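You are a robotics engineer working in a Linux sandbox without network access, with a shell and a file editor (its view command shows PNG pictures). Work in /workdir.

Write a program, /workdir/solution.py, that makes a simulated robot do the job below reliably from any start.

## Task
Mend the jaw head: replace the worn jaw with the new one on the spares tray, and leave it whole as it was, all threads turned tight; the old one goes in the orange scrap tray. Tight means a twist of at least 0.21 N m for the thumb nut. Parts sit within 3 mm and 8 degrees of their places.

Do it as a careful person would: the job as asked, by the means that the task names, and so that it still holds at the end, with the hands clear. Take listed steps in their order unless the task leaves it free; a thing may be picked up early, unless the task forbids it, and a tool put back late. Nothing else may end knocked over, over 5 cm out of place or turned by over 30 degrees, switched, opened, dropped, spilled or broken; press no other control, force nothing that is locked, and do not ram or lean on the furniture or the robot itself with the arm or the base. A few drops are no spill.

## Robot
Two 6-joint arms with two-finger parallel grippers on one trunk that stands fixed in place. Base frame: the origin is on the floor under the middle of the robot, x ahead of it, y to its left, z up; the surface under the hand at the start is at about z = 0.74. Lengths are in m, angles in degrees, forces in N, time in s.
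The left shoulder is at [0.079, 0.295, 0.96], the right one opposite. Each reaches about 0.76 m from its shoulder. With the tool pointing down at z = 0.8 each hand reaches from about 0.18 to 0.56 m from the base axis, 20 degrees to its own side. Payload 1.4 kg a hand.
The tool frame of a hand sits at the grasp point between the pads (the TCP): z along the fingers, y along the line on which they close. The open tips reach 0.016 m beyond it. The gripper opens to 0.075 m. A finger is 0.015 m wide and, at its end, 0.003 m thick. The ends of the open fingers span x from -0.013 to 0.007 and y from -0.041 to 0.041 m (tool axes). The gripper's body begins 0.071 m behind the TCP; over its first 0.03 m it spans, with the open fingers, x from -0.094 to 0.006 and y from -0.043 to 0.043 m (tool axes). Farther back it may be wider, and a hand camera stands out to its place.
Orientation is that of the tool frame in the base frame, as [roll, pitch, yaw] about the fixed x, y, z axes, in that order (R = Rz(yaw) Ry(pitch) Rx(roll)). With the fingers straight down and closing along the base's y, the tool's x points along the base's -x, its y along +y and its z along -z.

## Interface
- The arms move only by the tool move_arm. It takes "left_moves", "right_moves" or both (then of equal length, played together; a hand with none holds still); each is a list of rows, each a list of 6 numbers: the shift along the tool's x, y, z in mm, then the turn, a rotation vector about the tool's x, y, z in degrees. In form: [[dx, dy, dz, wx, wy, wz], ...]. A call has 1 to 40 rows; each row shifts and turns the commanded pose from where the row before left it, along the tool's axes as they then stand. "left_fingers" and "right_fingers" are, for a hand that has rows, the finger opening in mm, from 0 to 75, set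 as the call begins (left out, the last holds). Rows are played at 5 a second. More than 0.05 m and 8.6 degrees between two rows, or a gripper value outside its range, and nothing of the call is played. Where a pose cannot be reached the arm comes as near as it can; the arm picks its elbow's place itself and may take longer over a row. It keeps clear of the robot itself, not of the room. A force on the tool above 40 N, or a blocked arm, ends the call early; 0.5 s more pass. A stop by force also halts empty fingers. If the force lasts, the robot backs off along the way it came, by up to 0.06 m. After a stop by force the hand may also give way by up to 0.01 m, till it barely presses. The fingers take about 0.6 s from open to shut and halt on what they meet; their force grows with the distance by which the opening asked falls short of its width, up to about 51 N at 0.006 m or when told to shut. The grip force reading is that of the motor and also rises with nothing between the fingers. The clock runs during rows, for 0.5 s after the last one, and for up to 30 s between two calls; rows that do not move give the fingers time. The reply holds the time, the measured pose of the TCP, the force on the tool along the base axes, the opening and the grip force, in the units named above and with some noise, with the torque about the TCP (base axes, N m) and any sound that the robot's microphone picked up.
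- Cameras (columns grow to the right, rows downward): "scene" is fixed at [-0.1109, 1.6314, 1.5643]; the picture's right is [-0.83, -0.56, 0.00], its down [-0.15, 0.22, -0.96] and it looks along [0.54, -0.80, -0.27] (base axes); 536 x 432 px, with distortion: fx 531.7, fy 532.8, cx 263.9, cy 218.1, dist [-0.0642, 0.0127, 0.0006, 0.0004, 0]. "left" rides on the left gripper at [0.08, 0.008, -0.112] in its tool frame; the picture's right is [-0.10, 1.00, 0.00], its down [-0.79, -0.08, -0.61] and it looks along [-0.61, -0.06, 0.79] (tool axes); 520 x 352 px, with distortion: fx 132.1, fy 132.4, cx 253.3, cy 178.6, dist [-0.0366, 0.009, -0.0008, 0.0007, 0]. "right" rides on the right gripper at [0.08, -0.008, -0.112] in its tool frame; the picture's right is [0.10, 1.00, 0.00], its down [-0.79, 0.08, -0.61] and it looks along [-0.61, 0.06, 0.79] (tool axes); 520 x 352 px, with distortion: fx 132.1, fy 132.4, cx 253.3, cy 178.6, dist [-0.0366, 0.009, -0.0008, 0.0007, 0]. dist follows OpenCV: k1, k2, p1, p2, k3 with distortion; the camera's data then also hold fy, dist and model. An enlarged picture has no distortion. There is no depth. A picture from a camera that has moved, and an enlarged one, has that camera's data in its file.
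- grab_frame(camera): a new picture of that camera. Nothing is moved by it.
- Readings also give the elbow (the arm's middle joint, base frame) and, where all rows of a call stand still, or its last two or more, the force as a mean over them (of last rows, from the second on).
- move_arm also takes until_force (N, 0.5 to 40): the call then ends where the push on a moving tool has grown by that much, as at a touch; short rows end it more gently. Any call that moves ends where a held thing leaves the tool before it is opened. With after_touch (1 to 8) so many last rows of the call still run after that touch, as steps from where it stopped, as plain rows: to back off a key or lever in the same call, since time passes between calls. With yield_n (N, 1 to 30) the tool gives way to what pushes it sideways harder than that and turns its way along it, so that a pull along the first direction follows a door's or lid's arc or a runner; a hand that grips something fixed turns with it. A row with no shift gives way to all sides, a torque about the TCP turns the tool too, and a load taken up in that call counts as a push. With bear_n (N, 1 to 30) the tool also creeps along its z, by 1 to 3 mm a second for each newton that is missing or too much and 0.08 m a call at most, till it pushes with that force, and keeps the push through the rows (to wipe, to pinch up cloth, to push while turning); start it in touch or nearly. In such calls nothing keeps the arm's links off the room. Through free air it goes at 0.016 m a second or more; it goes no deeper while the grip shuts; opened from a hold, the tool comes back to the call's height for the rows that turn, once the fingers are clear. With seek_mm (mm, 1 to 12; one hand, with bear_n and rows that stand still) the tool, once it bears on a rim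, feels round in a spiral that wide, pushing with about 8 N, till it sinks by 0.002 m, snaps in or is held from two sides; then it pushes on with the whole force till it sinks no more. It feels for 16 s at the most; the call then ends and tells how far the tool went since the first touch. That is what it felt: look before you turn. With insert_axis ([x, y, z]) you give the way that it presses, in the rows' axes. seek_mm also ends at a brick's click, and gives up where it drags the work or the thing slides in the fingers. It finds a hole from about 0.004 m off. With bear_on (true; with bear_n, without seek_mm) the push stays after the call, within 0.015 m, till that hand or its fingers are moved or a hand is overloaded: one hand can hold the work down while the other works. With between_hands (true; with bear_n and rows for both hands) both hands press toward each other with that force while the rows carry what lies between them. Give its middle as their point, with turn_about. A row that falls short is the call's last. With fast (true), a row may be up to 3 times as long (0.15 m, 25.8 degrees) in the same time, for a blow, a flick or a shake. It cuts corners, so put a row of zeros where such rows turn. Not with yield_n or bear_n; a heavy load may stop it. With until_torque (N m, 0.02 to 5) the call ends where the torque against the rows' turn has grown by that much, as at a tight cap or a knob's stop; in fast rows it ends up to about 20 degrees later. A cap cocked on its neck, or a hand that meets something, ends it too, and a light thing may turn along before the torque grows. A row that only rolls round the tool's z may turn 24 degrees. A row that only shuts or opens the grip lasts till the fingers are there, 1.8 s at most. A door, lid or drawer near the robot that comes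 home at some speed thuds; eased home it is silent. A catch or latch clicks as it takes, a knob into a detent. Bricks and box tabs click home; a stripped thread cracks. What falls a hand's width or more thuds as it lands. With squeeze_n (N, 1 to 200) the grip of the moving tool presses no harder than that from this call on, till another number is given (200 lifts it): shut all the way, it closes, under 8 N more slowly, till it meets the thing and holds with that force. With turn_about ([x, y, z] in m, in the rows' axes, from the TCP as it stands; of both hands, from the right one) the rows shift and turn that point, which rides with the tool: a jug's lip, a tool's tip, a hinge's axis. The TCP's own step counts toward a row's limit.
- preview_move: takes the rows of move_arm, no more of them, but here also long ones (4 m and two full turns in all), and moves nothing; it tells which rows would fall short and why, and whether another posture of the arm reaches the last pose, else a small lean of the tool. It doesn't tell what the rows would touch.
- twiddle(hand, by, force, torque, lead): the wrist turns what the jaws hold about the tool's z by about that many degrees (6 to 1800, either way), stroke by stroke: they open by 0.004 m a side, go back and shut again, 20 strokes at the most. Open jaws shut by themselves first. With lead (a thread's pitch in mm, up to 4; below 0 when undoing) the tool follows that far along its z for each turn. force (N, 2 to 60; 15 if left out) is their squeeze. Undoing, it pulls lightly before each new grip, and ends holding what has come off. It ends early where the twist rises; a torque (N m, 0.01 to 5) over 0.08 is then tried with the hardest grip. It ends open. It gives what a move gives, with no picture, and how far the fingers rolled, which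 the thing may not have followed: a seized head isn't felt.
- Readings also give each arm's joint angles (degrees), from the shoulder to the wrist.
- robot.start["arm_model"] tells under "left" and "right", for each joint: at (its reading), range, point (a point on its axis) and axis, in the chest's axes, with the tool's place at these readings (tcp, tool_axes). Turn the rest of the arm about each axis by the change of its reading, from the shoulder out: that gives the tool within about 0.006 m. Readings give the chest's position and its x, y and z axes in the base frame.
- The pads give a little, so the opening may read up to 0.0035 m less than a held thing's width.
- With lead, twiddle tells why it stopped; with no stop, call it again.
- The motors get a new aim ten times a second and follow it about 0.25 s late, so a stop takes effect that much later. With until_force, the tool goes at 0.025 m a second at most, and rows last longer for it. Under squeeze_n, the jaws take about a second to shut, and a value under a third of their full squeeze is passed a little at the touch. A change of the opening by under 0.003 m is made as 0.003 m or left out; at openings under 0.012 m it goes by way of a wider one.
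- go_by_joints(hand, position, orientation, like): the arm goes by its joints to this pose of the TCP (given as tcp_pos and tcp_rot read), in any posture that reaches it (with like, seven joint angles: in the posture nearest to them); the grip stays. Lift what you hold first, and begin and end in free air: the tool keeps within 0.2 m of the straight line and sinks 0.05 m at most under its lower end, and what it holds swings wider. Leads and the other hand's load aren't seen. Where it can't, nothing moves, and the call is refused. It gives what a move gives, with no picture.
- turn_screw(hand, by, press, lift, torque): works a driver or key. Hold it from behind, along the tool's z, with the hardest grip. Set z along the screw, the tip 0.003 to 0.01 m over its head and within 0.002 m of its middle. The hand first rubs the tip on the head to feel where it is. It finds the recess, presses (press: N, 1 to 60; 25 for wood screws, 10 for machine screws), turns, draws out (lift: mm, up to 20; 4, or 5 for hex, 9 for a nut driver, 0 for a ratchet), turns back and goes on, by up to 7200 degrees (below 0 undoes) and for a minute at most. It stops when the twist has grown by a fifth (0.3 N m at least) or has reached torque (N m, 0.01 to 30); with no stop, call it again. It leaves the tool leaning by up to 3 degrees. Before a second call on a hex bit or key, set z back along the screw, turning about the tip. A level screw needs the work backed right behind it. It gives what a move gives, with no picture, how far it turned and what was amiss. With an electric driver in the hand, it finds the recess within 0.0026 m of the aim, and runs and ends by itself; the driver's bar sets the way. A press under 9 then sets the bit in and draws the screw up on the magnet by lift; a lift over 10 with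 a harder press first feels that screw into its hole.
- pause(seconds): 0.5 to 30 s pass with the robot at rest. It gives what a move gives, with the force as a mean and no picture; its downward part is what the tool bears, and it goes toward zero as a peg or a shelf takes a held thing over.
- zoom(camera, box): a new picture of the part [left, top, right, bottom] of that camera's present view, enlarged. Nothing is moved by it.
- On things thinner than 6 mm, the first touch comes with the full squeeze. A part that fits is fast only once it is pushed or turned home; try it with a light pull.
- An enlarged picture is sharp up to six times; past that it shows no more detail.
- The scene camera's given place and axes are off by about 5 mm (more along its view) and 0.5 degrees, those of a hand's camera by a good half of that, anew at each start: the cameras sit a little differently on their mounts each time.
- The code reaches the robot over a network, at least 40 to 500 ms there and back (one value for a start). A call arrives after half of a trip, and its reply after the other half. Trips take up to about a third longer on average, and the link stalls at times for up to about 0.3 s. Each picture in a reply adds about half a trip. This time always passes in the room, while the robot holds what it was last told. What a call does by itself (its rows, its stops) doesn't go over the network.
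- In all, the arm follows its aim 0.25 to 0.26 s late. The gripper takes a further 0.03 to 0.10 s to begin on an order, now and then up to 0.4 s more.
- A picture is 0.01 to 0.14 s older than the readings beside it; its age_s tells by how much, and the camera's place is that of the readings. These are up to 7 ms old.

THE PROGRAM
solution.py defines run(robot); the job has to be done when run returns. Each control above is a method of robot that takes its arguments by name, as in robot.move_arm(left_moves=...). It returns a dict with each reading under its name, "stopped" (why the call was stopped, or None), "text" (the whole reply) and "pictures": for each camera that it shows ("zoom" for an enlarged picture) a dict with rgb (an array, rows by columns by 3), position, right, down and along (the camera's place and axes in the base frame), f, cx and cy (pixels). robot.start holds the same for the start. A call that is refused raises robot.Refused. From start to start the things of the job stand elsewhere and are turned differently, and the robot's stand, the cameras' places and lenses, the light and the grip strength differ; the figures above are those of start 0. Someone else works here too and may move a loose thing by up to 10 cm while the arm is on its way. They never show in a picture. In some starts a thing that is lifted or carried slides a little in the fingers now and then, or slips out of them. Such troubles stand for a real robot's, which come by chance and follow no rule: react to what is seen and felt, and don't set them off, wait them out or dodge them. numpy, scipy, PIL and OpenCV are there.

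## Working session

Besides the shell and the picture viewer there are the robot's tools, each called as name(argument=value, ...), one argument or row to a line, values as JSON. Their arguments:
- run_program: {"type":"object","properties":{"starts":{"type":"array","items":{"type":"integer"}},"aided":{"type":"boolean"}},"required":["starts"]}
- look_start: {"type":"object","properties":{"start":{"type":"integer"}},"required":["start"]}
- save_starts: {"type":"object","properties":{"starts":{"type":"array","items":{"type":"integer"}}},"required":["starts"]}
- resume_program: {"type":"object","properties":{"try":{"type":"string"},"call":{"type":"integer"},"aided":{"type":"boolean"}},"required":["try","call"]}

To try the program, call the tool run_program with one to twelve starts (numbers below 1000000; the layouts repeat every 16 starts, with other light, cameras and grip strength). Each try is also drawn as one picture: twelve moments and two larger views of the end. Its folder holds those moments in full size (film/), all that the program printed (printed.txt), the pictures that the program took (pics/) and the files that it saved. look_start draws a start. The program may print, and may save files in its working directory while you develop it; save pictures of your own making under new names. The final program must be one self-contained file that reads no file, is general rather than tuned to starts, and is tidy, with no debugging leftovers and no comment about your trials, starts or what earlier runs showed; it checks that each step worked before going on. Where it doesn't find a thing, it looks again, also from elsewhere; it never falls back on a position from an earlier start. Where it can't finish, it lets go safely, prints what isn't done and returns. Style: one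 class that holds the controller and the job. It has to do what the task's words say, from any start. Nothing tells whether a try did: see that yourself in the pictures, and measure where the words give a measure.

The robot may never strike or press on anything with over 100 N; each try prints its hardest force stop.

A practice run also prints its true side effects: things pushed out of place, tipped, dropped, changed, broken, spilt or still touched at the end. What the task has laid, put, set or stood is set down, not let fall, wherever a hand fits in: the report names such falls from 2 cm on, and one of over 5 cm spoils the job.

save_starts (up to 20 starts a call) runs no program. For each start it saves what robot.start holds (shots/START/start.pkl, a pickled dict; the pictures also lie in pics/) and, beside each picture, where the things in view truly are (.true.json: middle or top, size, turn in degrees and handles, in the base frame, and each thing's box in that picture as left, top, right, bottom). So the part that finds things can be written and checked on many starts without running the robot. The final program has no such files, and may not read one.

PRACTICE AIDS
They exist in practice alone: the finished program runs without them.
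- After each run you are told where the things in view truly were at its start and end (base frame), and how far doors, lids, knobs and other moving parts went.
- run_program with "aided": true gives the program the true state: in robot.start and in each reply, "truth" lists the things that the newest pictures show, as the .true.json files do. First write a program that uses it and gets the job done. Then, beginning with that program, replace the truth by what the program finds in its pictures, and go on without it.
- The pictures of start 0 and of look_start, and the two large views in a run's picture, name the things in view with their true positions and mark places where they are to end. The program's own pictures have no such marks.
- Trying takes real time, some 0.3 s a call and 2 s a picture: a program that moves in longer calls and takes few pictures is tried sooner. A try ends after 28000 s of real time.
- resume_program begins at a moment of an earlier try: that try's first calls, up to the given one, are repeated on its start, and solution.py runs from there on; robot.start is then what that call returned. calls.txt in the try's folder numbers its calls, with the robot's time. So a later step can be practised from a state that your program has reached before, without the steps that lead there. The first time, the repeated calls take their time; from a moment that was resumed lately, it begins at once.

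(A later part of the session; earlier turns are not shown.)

View /tmp/s.png

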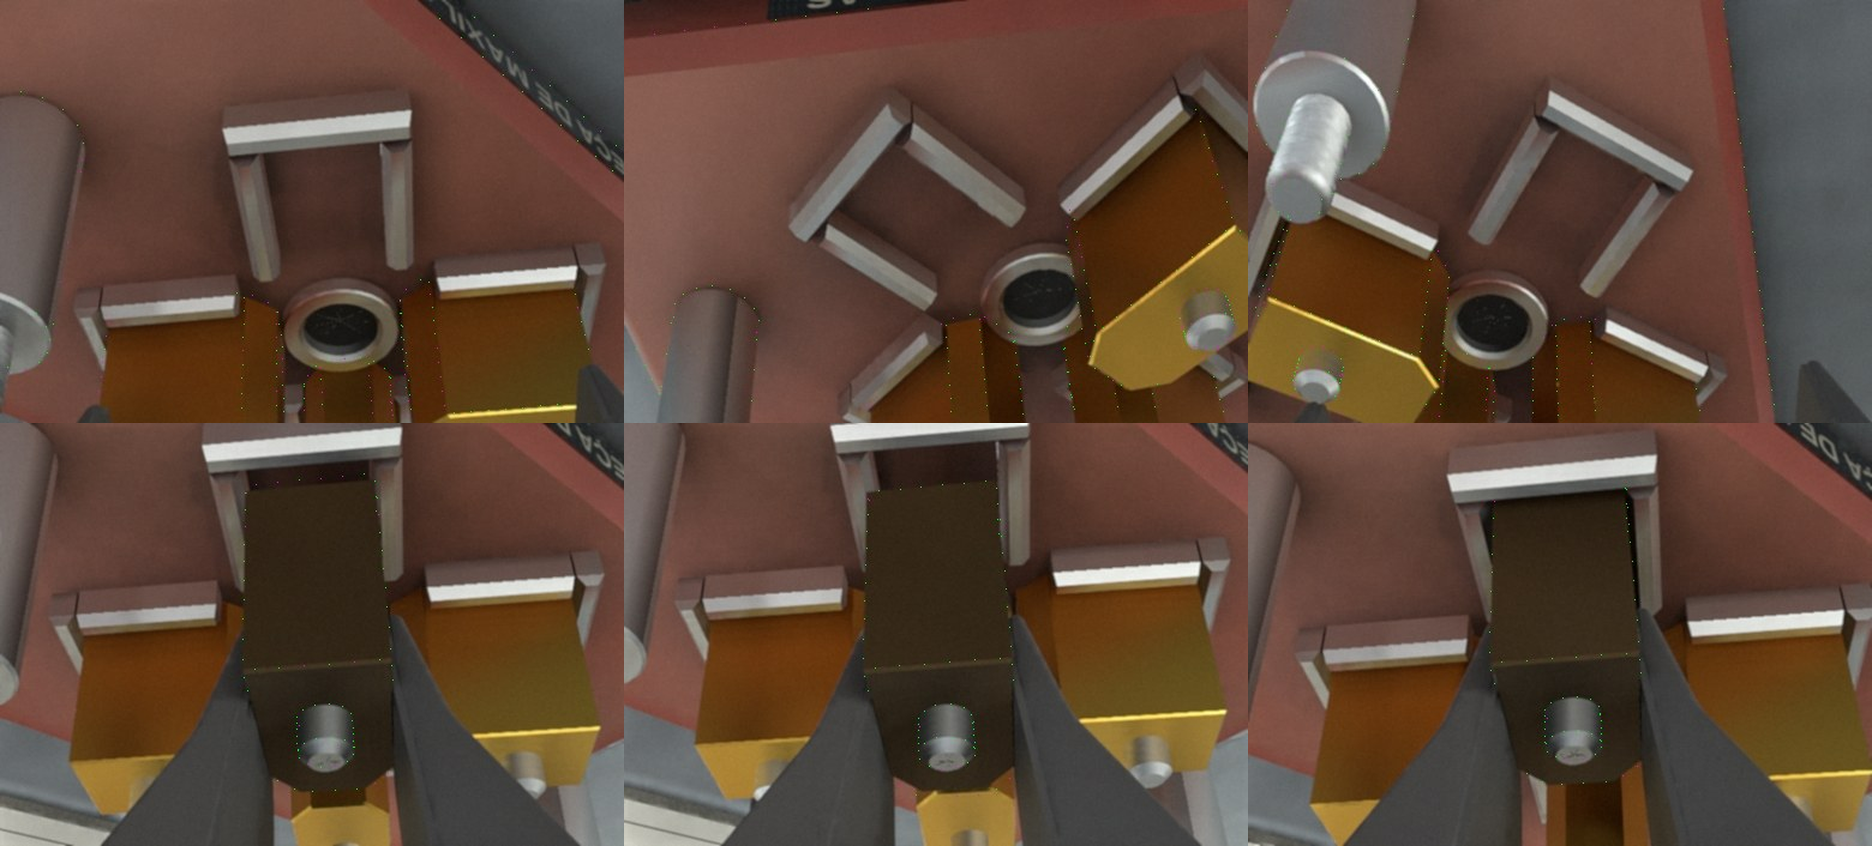

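```bash
cd /workdir; cat runs/011_start8/log.txt | cut -c1-220 | tail -120; cat dev/x4.py
```

```text
1207.6 first turn tool [ -0.45 -65.7   98.44] lag [ 0.27  0.27  6.88 -0.37 -0.16  1.07] F [-3.5, 0.8, 0.5] T [-0.04, 0.09, 0.05] gap 29.5 49.7
1209.2 pull tool [ -0.29 -66.2   99.76] lag [  0.42  -0.23 -13.8   -0.04   0.24   0.33] F [-1.0, 0.0, -6.7] T [-0.05, -0.14, 0.08] gap 29.5 50.2
1209.2 head left 0.88 301 [ 0.27 -0.58 -0.13 -0.32  0.29  0.03]
1209.2    pic d001_head
1209.2 measure thumb nut 1 0.96 48 [ 0.3   0.07  0.03  0.21 -1.47 -0.  ] at [ -0.23 -70.41  80.45  -0.61  -1.2  -81.76]
1209.2    pic d002_thumb_nut_1
1211.3 back tool [ -0.98 -66.09  99.  ] lag [-0.28 -0.12 -0.55  0.28 -0.06  0.21] F [-1.3, 0.9, -0.5] T [-0.09, -0.16, 0.04] gap 29.5 49.9
1220.5 head left 0.87 529 [-0.14  1.34  0.29  0.38 -0.18  0.15]
1220.5    pic d003_head
1220.5 measure thumb nut 1 0.89 72 [-0.3   0.6   0.28 -0.   -0.    0.  ] at [ -0.3  -69.4   80.58  -0.    -0.     0.  ]
1220.5    pic d004_thumb_nut_1
1224.7 shut 0 tool [ -3.04 -71.21 102.37] lag [-0.1   0.35  0.79 -0.05  0.06 -0.03] F [-0.6, 0.8, 1.5] T [-0.05, 0.02, -0.03] gap 29.5 26.9
1228.8 turned tool [ -0.34 -66.21 101.67] lag [ 0.12  0.5   0.1   0.44 -0.44  0.33] F [-1.4, 0.1, -0.1] T [-0.01, -0.06, 0.02] gap 29.5 26.5
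1236.4 shut 1 tool [ -1.61 -71.6  100.69] lag [ 1.32 -0.04 -0.5  -0.14 -0.33  0.04] F [-1.5, 1.5, -0.4] T [-0.18, -0.07, 0.0] gap 28.8 29.0
1240.5 turned tool [  0.26 -68.29 100.13] lag [ 0.72 -1.58 -1.06  0.05 -0.51  0.32] F [-3.0, 0.6, -0.2] T [-0.03, 0.02, 0.02] gap 28.8 29.5
1248.5 shut 2 tool [ -4.02 -72.54 102.2 ] lag [-1.09 -0.99  1.4  -0.24 -0.16 -0.16] F [-0.5, 1.8, 0.5] T [-0.08, -0.03, -0.01] gap 29.5 27.5
1252.6 turned tool [ -0.45 -66.61 101.45] lag [ 0.01  0.1   0.64  0.52 -0.33  0.39] F [-4.4, 2.3, 0.3] T [-0.03, -0.08, 0.03] gap 29.5 27.8
1260.4 shut 3 tool [ -3.23 -72.33 102.59] lag [-0.29 -0.77  2.17 -0.14 -0.33 -0.06] F [-0.2, 1.9, -0.7] T [-0.17, -0.16, -0.05] gap 29.5 27.1
1264.5 turned tool [ -0.54 -67.3  101.8 ] lag [-0.09 -0.59  1.38  0.24 -0.46  0.62] F [-1.8, 0.5, 0.3] T [-0.08, 0.03, 0.05] gap 29.5 27.4
1273.5 head left 0.87 538 [ 0.14 -0.8  -0.03 -0.07 -0.05 -0.1 ]
1273.5    pic d005_head
1273.5 measure thumb nut 1 0.86 72 [-0.26  0.6  -0.06 -0.   -0.    0.  ] at [ -0.26 -69.4   78.99  -0.    -0.     0.  ]
1273.5    pic d006_thumb_nut_1
1277.8 shut 4 tool [ -3.84 -71.09  97.9 ] lag [-0.91  0.46 -2.08  0.11 -0.07  0.07] F [-1.3, 0.7, 0.3] T [-0.21, -0.14, 0.03] gap 29.1 27.5
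1281.9 turned tool [ -0.74 -65.27  97.41] lag [-0.28  1.44 -2.57  0.64 -0.54  0.8 ] F [-0.6, 1.4, 0.5] T [-0.04, 0.18, 0.0] gap 29.1 27.3
1289.5 shut 5 tool [ -2.32 -70.86 100.85] lag [ 0.61  0.69  1.26 -0.1  -0.43 -0.11] F [1.1, -0.4, 0.2] T [0.04, 0.08, 0.0] gap 29.5 26.9
1293.6 turned tool [  0.14 -67.23  99.99] lag [ 0.6  -0.52  0.4   0.02 -0.48  0.32] F [-2.1, 0.0, -0.5] T [-0.02, -0.04, 0.07] gap 29.5 26.7
1301.6 shut 6 tool [ -2.42 -71.07  99.95] lag [ 0.51  0.49  0.73 -0.05 -0.51 -0.1 ] F [-0.1, 0.0, 0.2] T [-0.12, -0.09, -0.08] gap 29.1 26.9
1305.8 turned tool [ -0.34 -67.65  99.13] lag [ 0.12 -0.94 -0.08 -0.14 -0.69  0.39] F [0.4, 1.5, -0.6] T [-0.03, 0.16, 0.03] gap 29.1 27.1
1313.5 shut 7 tool [ -2.45 -71.15  99.21] lag [ 0.5   0.4   0.38  0.04 -0.11  0.03] F [1.1, -0.4, 2.3] T [-0.02, 0.0, 0.04] gap 29.1 27.5
1317.6 turned tool [ -0.15 -67.46  98.27] lag [ 0.31 -0.75 -0.56  0.25 -0.62  0.4 ] F [-2.8, 0.6, 0.4] T [-0.06, -0.09, 0.02] gap 29.1 26.9
1326.7 head left 0.88 533 [-0.11 -0.07 -0.05 -0.1   0.07 -0.06]
1326.7    pic d007_head
1326.7 measure thumb nut 1 0.86 72 [-0.25  0.47  0.01 -0.   -0.    0.  ] at [ -0.25 -69.53  77.48  -0.    -0.     0.  ]
1326.7    pic d008_thumb_nut_1
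1330.8 shut 8 tool [ -3.89 -71.19  99.3 ] lag [-0.96  0.37  0.83  0.38 -0.05  0.02] F [0.8, -0.2, 0.5] T [0.03, 0.06, 0.05] gap 29.5 27.1
1335.0 turned tool [ -0.29 -65.27  98.71] lag [ 0.16  1.44  0.25  0.84 -0.61  0.56] F [0.0, 0.2, -0.1] T [0.06, 0.08, 0.06] gap 29.5 27.0
1343.1 shut 9 tool [ -2.66 -71.48  99.48] lag [ 0.29  0.07  1.4  -0.09 -0.31 -0.05] F [1.1, 0.3, 0.5] T [0.07, 0.1, -0.05] gap 29.1 29.4
1347.2 turned tool [  0.11 -66.95  99.69] lag [ 0.56 -0.24  1.61  0.33 -0.59  0.71] F [2.0, -1.4, -0.2] T [-0.02, 0.16, 0.02] gap 29.1 29.7
1354.7 shut 10 tool [ -3.57 -71.39  99.75] lag [-0.63  0.16  2.05  0.1  -0.09 -0.12] F [0.1, -0.3, 0.8] T [0.0, 0.02, 0.0] gap 29.5 27.1
1358.9 turned tool [ -0.39 -65.97  99.13] lag [ 0.07  0.74  1.43  0.74 -0.6   0.95] F [-0.9, 0.6, 0.7] T [0.02, 0.2, 0.01] gap 29.1 26.5
1366.6 shut 11 tool [ -3.07 -71.48  98.04] lag [-0.13  0.07  0.72  0.09 -0.09  0.08] F [0.3, 0.1, 0.4] T [0.0, 0.02, 0.0] gap 29.5 29.5
1370.7 turned tool [ -0.19 -66.27  97.44] lag [ 0.27  0.44  0.12  0.63 -0.55  0.52] F [0.1, -0.4, -0.8] T [-0.05, 0.04, 0.02] gap 29.5 29.0
1379.8 head left 0.86 520 [-0.2  -0.29 -0.02 -0.09 -0.04  0.03]
1379.8    pic d009_head
1379.8 measure thumb nut 1 0.94 72 [-0.24  0.34  0.   -0.   -0.   -0.  ] at [ -0.24 -69.66  75.95  -0.    -0.    -0.  ]
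1379.8    pic d010_thumb_nut_1
1384.1 shut 12 tool [ -3.93 -70.67  96.74] lag [-0.99  0.88 -0.19  0.22  0.08 -0.01] F [0.2, 0.6, 0.3] T [0.01, 0.01, 0.01] gap 28.8 29.7
1388.2 turned tool [ -0.15 -64.24  96.1 ] lag [ 0.31  2.47 -0.84  1.   -0.36  0.65] F [-0.3, 0.2, 0.2] T [0.03, 0.13, 0.01] gap 28.8 29.6
1396.0 shut 13 tool [ -1.75 -70.7  102.7 ] lag [ 1.18  0.85  6.15 -0.1  -0.1   0.01] F [0.1, 0.8, 0.4] T [-0.02, -0.01, 0.01] gap 29.5 27.1
1400.1 turned tool [  0.34 -67.69 101.9 ] lag [ 0.8  -0.98  5.35 -0.16 -0.65  0.57] F [-1.5, -0.1, -1.1] T [0.03, 0.14, 0.03] gap 29.5 27.2
1408.2 shut 14 tool [ -1.83 -70.82 100.91] lag [ 1.11  0.73  4.74 -0.13 -0.22  0.07] F [-1.0, 0.9, 0.2] T [-0.07, -0.03, 0.0] gap 29.5 26.6
1412.3 turned tool [  0.12 -67.8   99.91] lag [ 0.58 -1.09  3.74  0.17 -0.23  0.32] F [-3.9, 0.9, -0.8] T [0.03, -0.22, 0.01] gap 29.5 27.5
1417.8 head left 0.87 528 [-0.05 -0.55  0.26  0.23 -0.11 -0.18]
1417.8    pic d011_head
1417.8 measure thumb nut 1 0.86 72 [-0.25  0.52 -0.11 -0.   -0.    0.  ] at [ -0.25 -69.48  74.69  -0.    -0.     0.  ]
1417.8    pic d012_thumb_nut_1
1421.9 shut 15 tool [ -2.07 -70.18 100.83] lag [ 0.86  1.37  5.15 -0.14 -0.35 -0.11] F [-0.2, 0.2, 0.7] T [0.12, 0.05, 0.04] gap 28.8 29.4
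1426.0 turned tool [  0.38 -66.17 100.22] lag [ 0.84  0.54  4.55  0.32 -0.61  0.64] F [-0.7, 0.1, 0.7] T [-0.02, 0.18, 0.01] gap 28.8 29.3
1434.8 head left 0.87 529 [ 0.3   0.62 -0.02 -0.25  0.04  0.09]
1434.8    pic d013_head
1434.8 measure thumb nut 1 0.85 72 [-0.26  0.38  0.05 -0.   -0.   -0.  ] at [ -0.26 -69.62  74.35  -0.    -0.    -0.  ]
1434.8    pic d014_thumb_nut_1
1439.2 shut 16 tool [ -3.97 -70.86  96.53] lag [-1.02  0.69  1.19  0.44  0.15 -0.03] F [-1.5, -0.3, 0.5] T [0.13, 0.01, 0.08] gap 29.5 27.3
1439.2 CHECKPOINT near call 563 real 151
1443.3 turned tool [ -0.09 -64.23  95.87] lag [ 0.37  2.48  0.53  1.19 -0.09  0.37] F [-1.8, 0.9, 0.1] T [-0.01, -0.15, 0.01] gap 29.5 26.8
1448.8 head left 0.87 522 [-0.46 -1.23 -0.44  0.11 -0.03 -0.11]
1448.8    pic d015_head
1448.8 measure thumb nut 1 0.85 72 [-0.24  0.4  -0.01 -0.   -0.    0.  ] at [ -0.24 -69.6   73.96  -0.    -0.     0.  ]
1448.8    pic d016_thumb_nut_1
1452.9 shut 17 tool [ -2.01 -70.11  97.46] lag [ 0.93  1.44  2.51  0.05  0.13 -0.06] F [0.2, -1.5, 1.9] T [-0.03, -0.02, 0.0] gap 29.5 26.3
1500.4 head left 0.87 521 [ 0.23  0.25  0.26 -0.18  0.07  0.13]
1500.4    pic d017_head
1500.4 measure thumb nut 1 0.82 72 [-0.27  0.48  0.13 -0.   -0.   -0.  ] at [ -0.27 -69.52  73.7   -0.    -0.    -0.  ]
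1500.4    pic d018_thumb_nut_1
1504.6 shut 18 tool [ -1.92 -70.16  96.88] lag [ 1.02  1.4   2.19  0.19 -0.07 -0.03] F [-0.1, 0.2, 1.1] T [-0.01, 0.01, -0.02] gap 29.1 29.2
1536.0 a -29 tool [ -0.13 -66.46  96.02] lag [ 1.73  0.78  1.33  0.42 -0.32  1.82] F [-0.4, 0.8, 0.0] T [0.02, -0.03, 0.22] gap 28.8 28.5
1537.2 a -30 tool [ -0.23 -66.47  96.09] lag [ 1.58  0.74  1.4   0.58 -0.23  2.32] F [-0.4, 0.4, -0.6] T [-0.04, 0.15, 0.17] gap 28.8 28.4
1538.3 a -31 tool [ -0.72 -67.68  95.94] lag [ 1.04 -0.5   1.25  0.27 -0.16  2.3 ] F [-1.6, 0.6, 1.4] T [-0.14, 0.1, 0.2] gap 28.8 28.1
1539.4 a -32 tool [ -0.02 -66.67  95.7 ] lag [1.69 0.49 1.01 0.41 0.11 2.53] F [0.4, -0.2, 1.3] T [-0.01, 0.17, 0.27] gap 28.8 28.8
1540.5 a -33 tool [ -0.   -66.67  95.93] lag [1.65 0.45 1.24 0.28 0.08 2.5 ] F [-0.2, 0.6, -0.3] T [-0.02, 0.2, 0.33] gap 28.8 28.4
1541.7 a -34 tool [  0.1  -66.68  95.91] lag [1.7  0.42 1.22 0.37 0.09 2.71] F [-0.7, 0.4, 0.0] T [-0.05, 0.19, 0.31] gap 28.8 28.3
1542.8 a -35 tool [  0.1  -66.68  95.92] lag [1.66 0.38 1.23 0.33 0.12 2.88] F [-1.2, -0.6, -0.4] T [-0.07, 0.15, 0.36] gap 29.1 28.8
1543.9 a -36 tool [  0.11 -66.5   95.68] lag [1.61 0.54 0.99 0.56 0.28 2.56] F [-3.7, -0.2, 0.4] T [0.09, -0.11, 0.37] gap 29.1 29.7
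1545.1 a -37 tool [  0.12 -66.29  95.93] lag [1.57 0.72 1.24 0.22 0.24 2.48] F [-0.4, -0.3, 0.6] T [-0.01, 0.1, 0.34] gap 29.1 29.5
1546.2 a -38 tool [  0.03 -66.21  95.92] lag [1.43 0.78 1.23 0.27 0.31 2.35] F [-0.2, 0.7, -0.2] T [-0.04, 0.17, 0.3] gap 29.1 29.8
1547.3 a -39 tool [  0.12 -66.12  95.77] lag [1.47 0.85 1.08 0.47 0.56 2.19] F [-1.4, -0.2, 0.7] T [-0.02, 0.15, 0.26] gap 29.5 29.8
1548.5 a -40 tool [ -0.37 -66.93  95.61] lag [0.93 0.01 0.92 0.26 0.51 2.45] F [-2.5, 0.0, 1.3] T [-0.06, 0.15, 0.34] gap 29.5 30.6
1549.6 a -41 tool [ -0.06 -66.14  95.82] lag [1.18 0.78 1.13 0.22 0.33 2.4 ] F [-0.5, 0.1, 0.8] T [-0.07, 0.21, 0.28] gap 29.5 30.5
1552.2 a -42 tool [  0.14 -65.93  95.89] lag [1.32 0.97 1.2  0.34 0.55 2.84] F [-0.6, -0.6, -0.2] T [-0.02, 0.18, 0.35] gap 29.5 49.2
1553.3 a -43 tool [  0.05 -65.94  96.  ] lag [1.18 0.94 1.31 0.26 0.49 3.34] F [0.1, -0.4, 0.4] T [-0.02, 0.21, 0.38] gap 29.5 50.1
1554.4 a -44 tool [  0.25 -65.65  95.88] lag [1.33 1.21 1.19 0.33 0.54 3.02] F [-0.9, 0.2, 0.9] T [0.0, 0.23, 0.4] gap 29.5 49.4
1555.5 a -45 tool [  0.05 -65.97  95.86] lag [1.07 0.87 1.17 0.43 0.54 3.33] F [-0.4, 0.9, 0.5] T [-0.04, 0.29, 0.43] gap 29.5 49.5
1556.6 a -46 tool [  0.25 -65.47  95.96] lag [1.22 1.36 1.27 0.39 0.65 3.16] F [-1.7, -0.7, 0.5] T [0.0, 0.06, 0.47] gap 29.5 50.1
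1557.8 a -47 tool [  0.16 -65.37  95.88] lag [1.07 1.43 1.19 0.18 0.62 3.13] F [-1.5, 0.1, 1.0] T [0.02, 0.1, 0.42] gap 29.5 50.2
1558.9 a -48 tool [  0.15 -65.39  96.04] lag [1.01 1.4  1.35 0.36 0.72 3.21] F [-0.4, -0.1, -0.4] T [-0.04, 0.25, 0.37] gap 29.5 49.6
1560.0 a -49 tool [  0.16 -65.1   96.05] lag [0.96 1.68 1.36 0.28 0.64 3.12] F [-0.9, -1.1, -0.6] T [-0.02, 0.24, 0.37] gap 29.5 50.2
1561.1 a -50 tool [  0.06 -64.52  96.1 ] lag [0.8  2.24 1.41 0.47 0.7  2.51] F [-1.0, 0.1, 0.5] T [-0.02, 0.16, 0.34] gap 29.5 50.2
1562.2 a -51 tool [  0.07 -64.43  96.11] lag [0.75 2.32 1.42 0.39 0.62 2.62] F [-0.6, 0.6, -0.3] T [0.02, 0.17, 0.32] gap 29.5 50.0
1563.3 a -52 tool [ -0.03 -64.25  96.11] lag [0.6  2.49 1.42 0.43 0.48 2.67] F [-1.0, 0.0, 0.5] T [-0.05, 0.21, 0.29] gap 29.5 50.5
1564.5 a -53 tool [  0.06 -64.57  95.95] lag [0.63 2.16 1.26 0.6  0.63 2.22] F [-2.8, -0.6, -0.3] T [0.1, -0.12, 0.33] gap 29.5 50.1
1565.6 a -54 tool [  0.05 -64.39  96.03] lag [0.56 2.33 1.34 0.71 0.59 2.14] F [-0.4, 0.8, 0.0] T [0.01, 0.13, 0.25] gap 29.5 50.2
1566.7 a -55 tool [  0.15 -64.5   96.02] lag [0.61 2.21 1.33 0.73 0.54 2.25] F [-1.1, 0.4, 0.3] T [0.05, 0.04, 0.22] gap 29.5 49.4
1572.2 head left 0.87 522 [ 0.04  0.2  -0.36  0.2  -0.05 -0.13]
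1572.2    pic d019_head
1572.2 measure thumb nut 1 0.85 72 [-0.21  0.41 -0.01 -0.   -0.    0.  ] at [ -0.21 -69.59  73.31  -0.    -0.     0.  ]
1572.2    pic d020_thumb_nut_1
1576.5 shut 19 tool [ -0.5  -69.39  93.94] lag [ 2.43  2.16 -0.36  0.23  0.09 -0.06] F [-0.9, 0.8, 0.2] T [-0.12, -0.07, 0.06] gap 28.8 26.6
1577.6 a 54 tool [ -0.6  -69.19  94.05] lag [ 2.36  2.31 -0.25  0.18  0.17  0.83] F [0.3, 0.4, -0.3] T [-0.11, -0.02, 0.11] gap 28.8 26.1
@guarded
def run(robot):
    j = Dbg(robot, BLOB); arm = j.worker; nut = j.parts['thumb nut 1']; out, tilt, half = j.stroke_plan(arm, nut)
    arm.load = 0.0
    c = nut.seat[:3, 3]
    def arc(a, b, z): return [pointing([c[0], c[1], z], out + v, tilt) for v in np.linspace(a, b, int(abs(b - a) / 7) + 1)]
    zt = j.tool(arm)[2, 3]
    poses = [raised(frame([c[0], c[1], 80.5], out + a), -8) @ inv(arm.grip) for a in np.linspace(half, -half, 16)]
    j.move(arm, *poses); j.state(arm, 'first turn')
    j.move(arm, raised(poses[-1], 22), speed=8); j.state(arm, 'pull')
    j.look_at_head(arm); j.measure(arm, nut)
    j.move(arm, raised(poses[-1], 8), speed=8); j.state(arm, 'back')
    j.let_go(arm); j.set_fingers(arm, 41, 3); z = 80.3
    tight = False
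    for k in range(24):
        j.move(arm, *arc(-half, half, z + 11.5), settle=(k % 4 == 0))
        if k % 4 == 0 or k > 14:
            j.look_at_head(arm); nut.pose = frame([c[0], c[1], z]); j.measure(arm, nut, (.3, .3, 3, .01, .01, .01)); z = nut.pose[2, 3]
            j.move(arm, *arc(half, half, z + 11.5))
        j.set_fingers(arm, 0, 6, squeeze_n=30); j.state(arm, 'shut %d' % k)
        if k == 16: j.checkpoint('near')
        if k < 17:
            j.move(arm, *arc(half, -half, z + 11.5)); j.state(arm, 'turned')
        else:
            a = half
            while a > -half:
                T = j.reading['left_ft_torque'][2]
                tight = tight or abs(T) > 0.2
                a -= 1.0 if tight else 3.0
                j.move(arm, *arc(a, a, z + 11.5))
                if tight or abs(T) > 0.1: j.state(arm, 'a %d' % a)
                if tight:
                    j.cnt = getattr(j, 'cnt', 0) + 1
                    if j.cnt == 12: j.set_fingers(arm, 0, 4, squeeze_n=200)
                    if j.cnt > 26: return
        j.set_fingers(arm, 41, 2); z -= PITCH * half / 180
```

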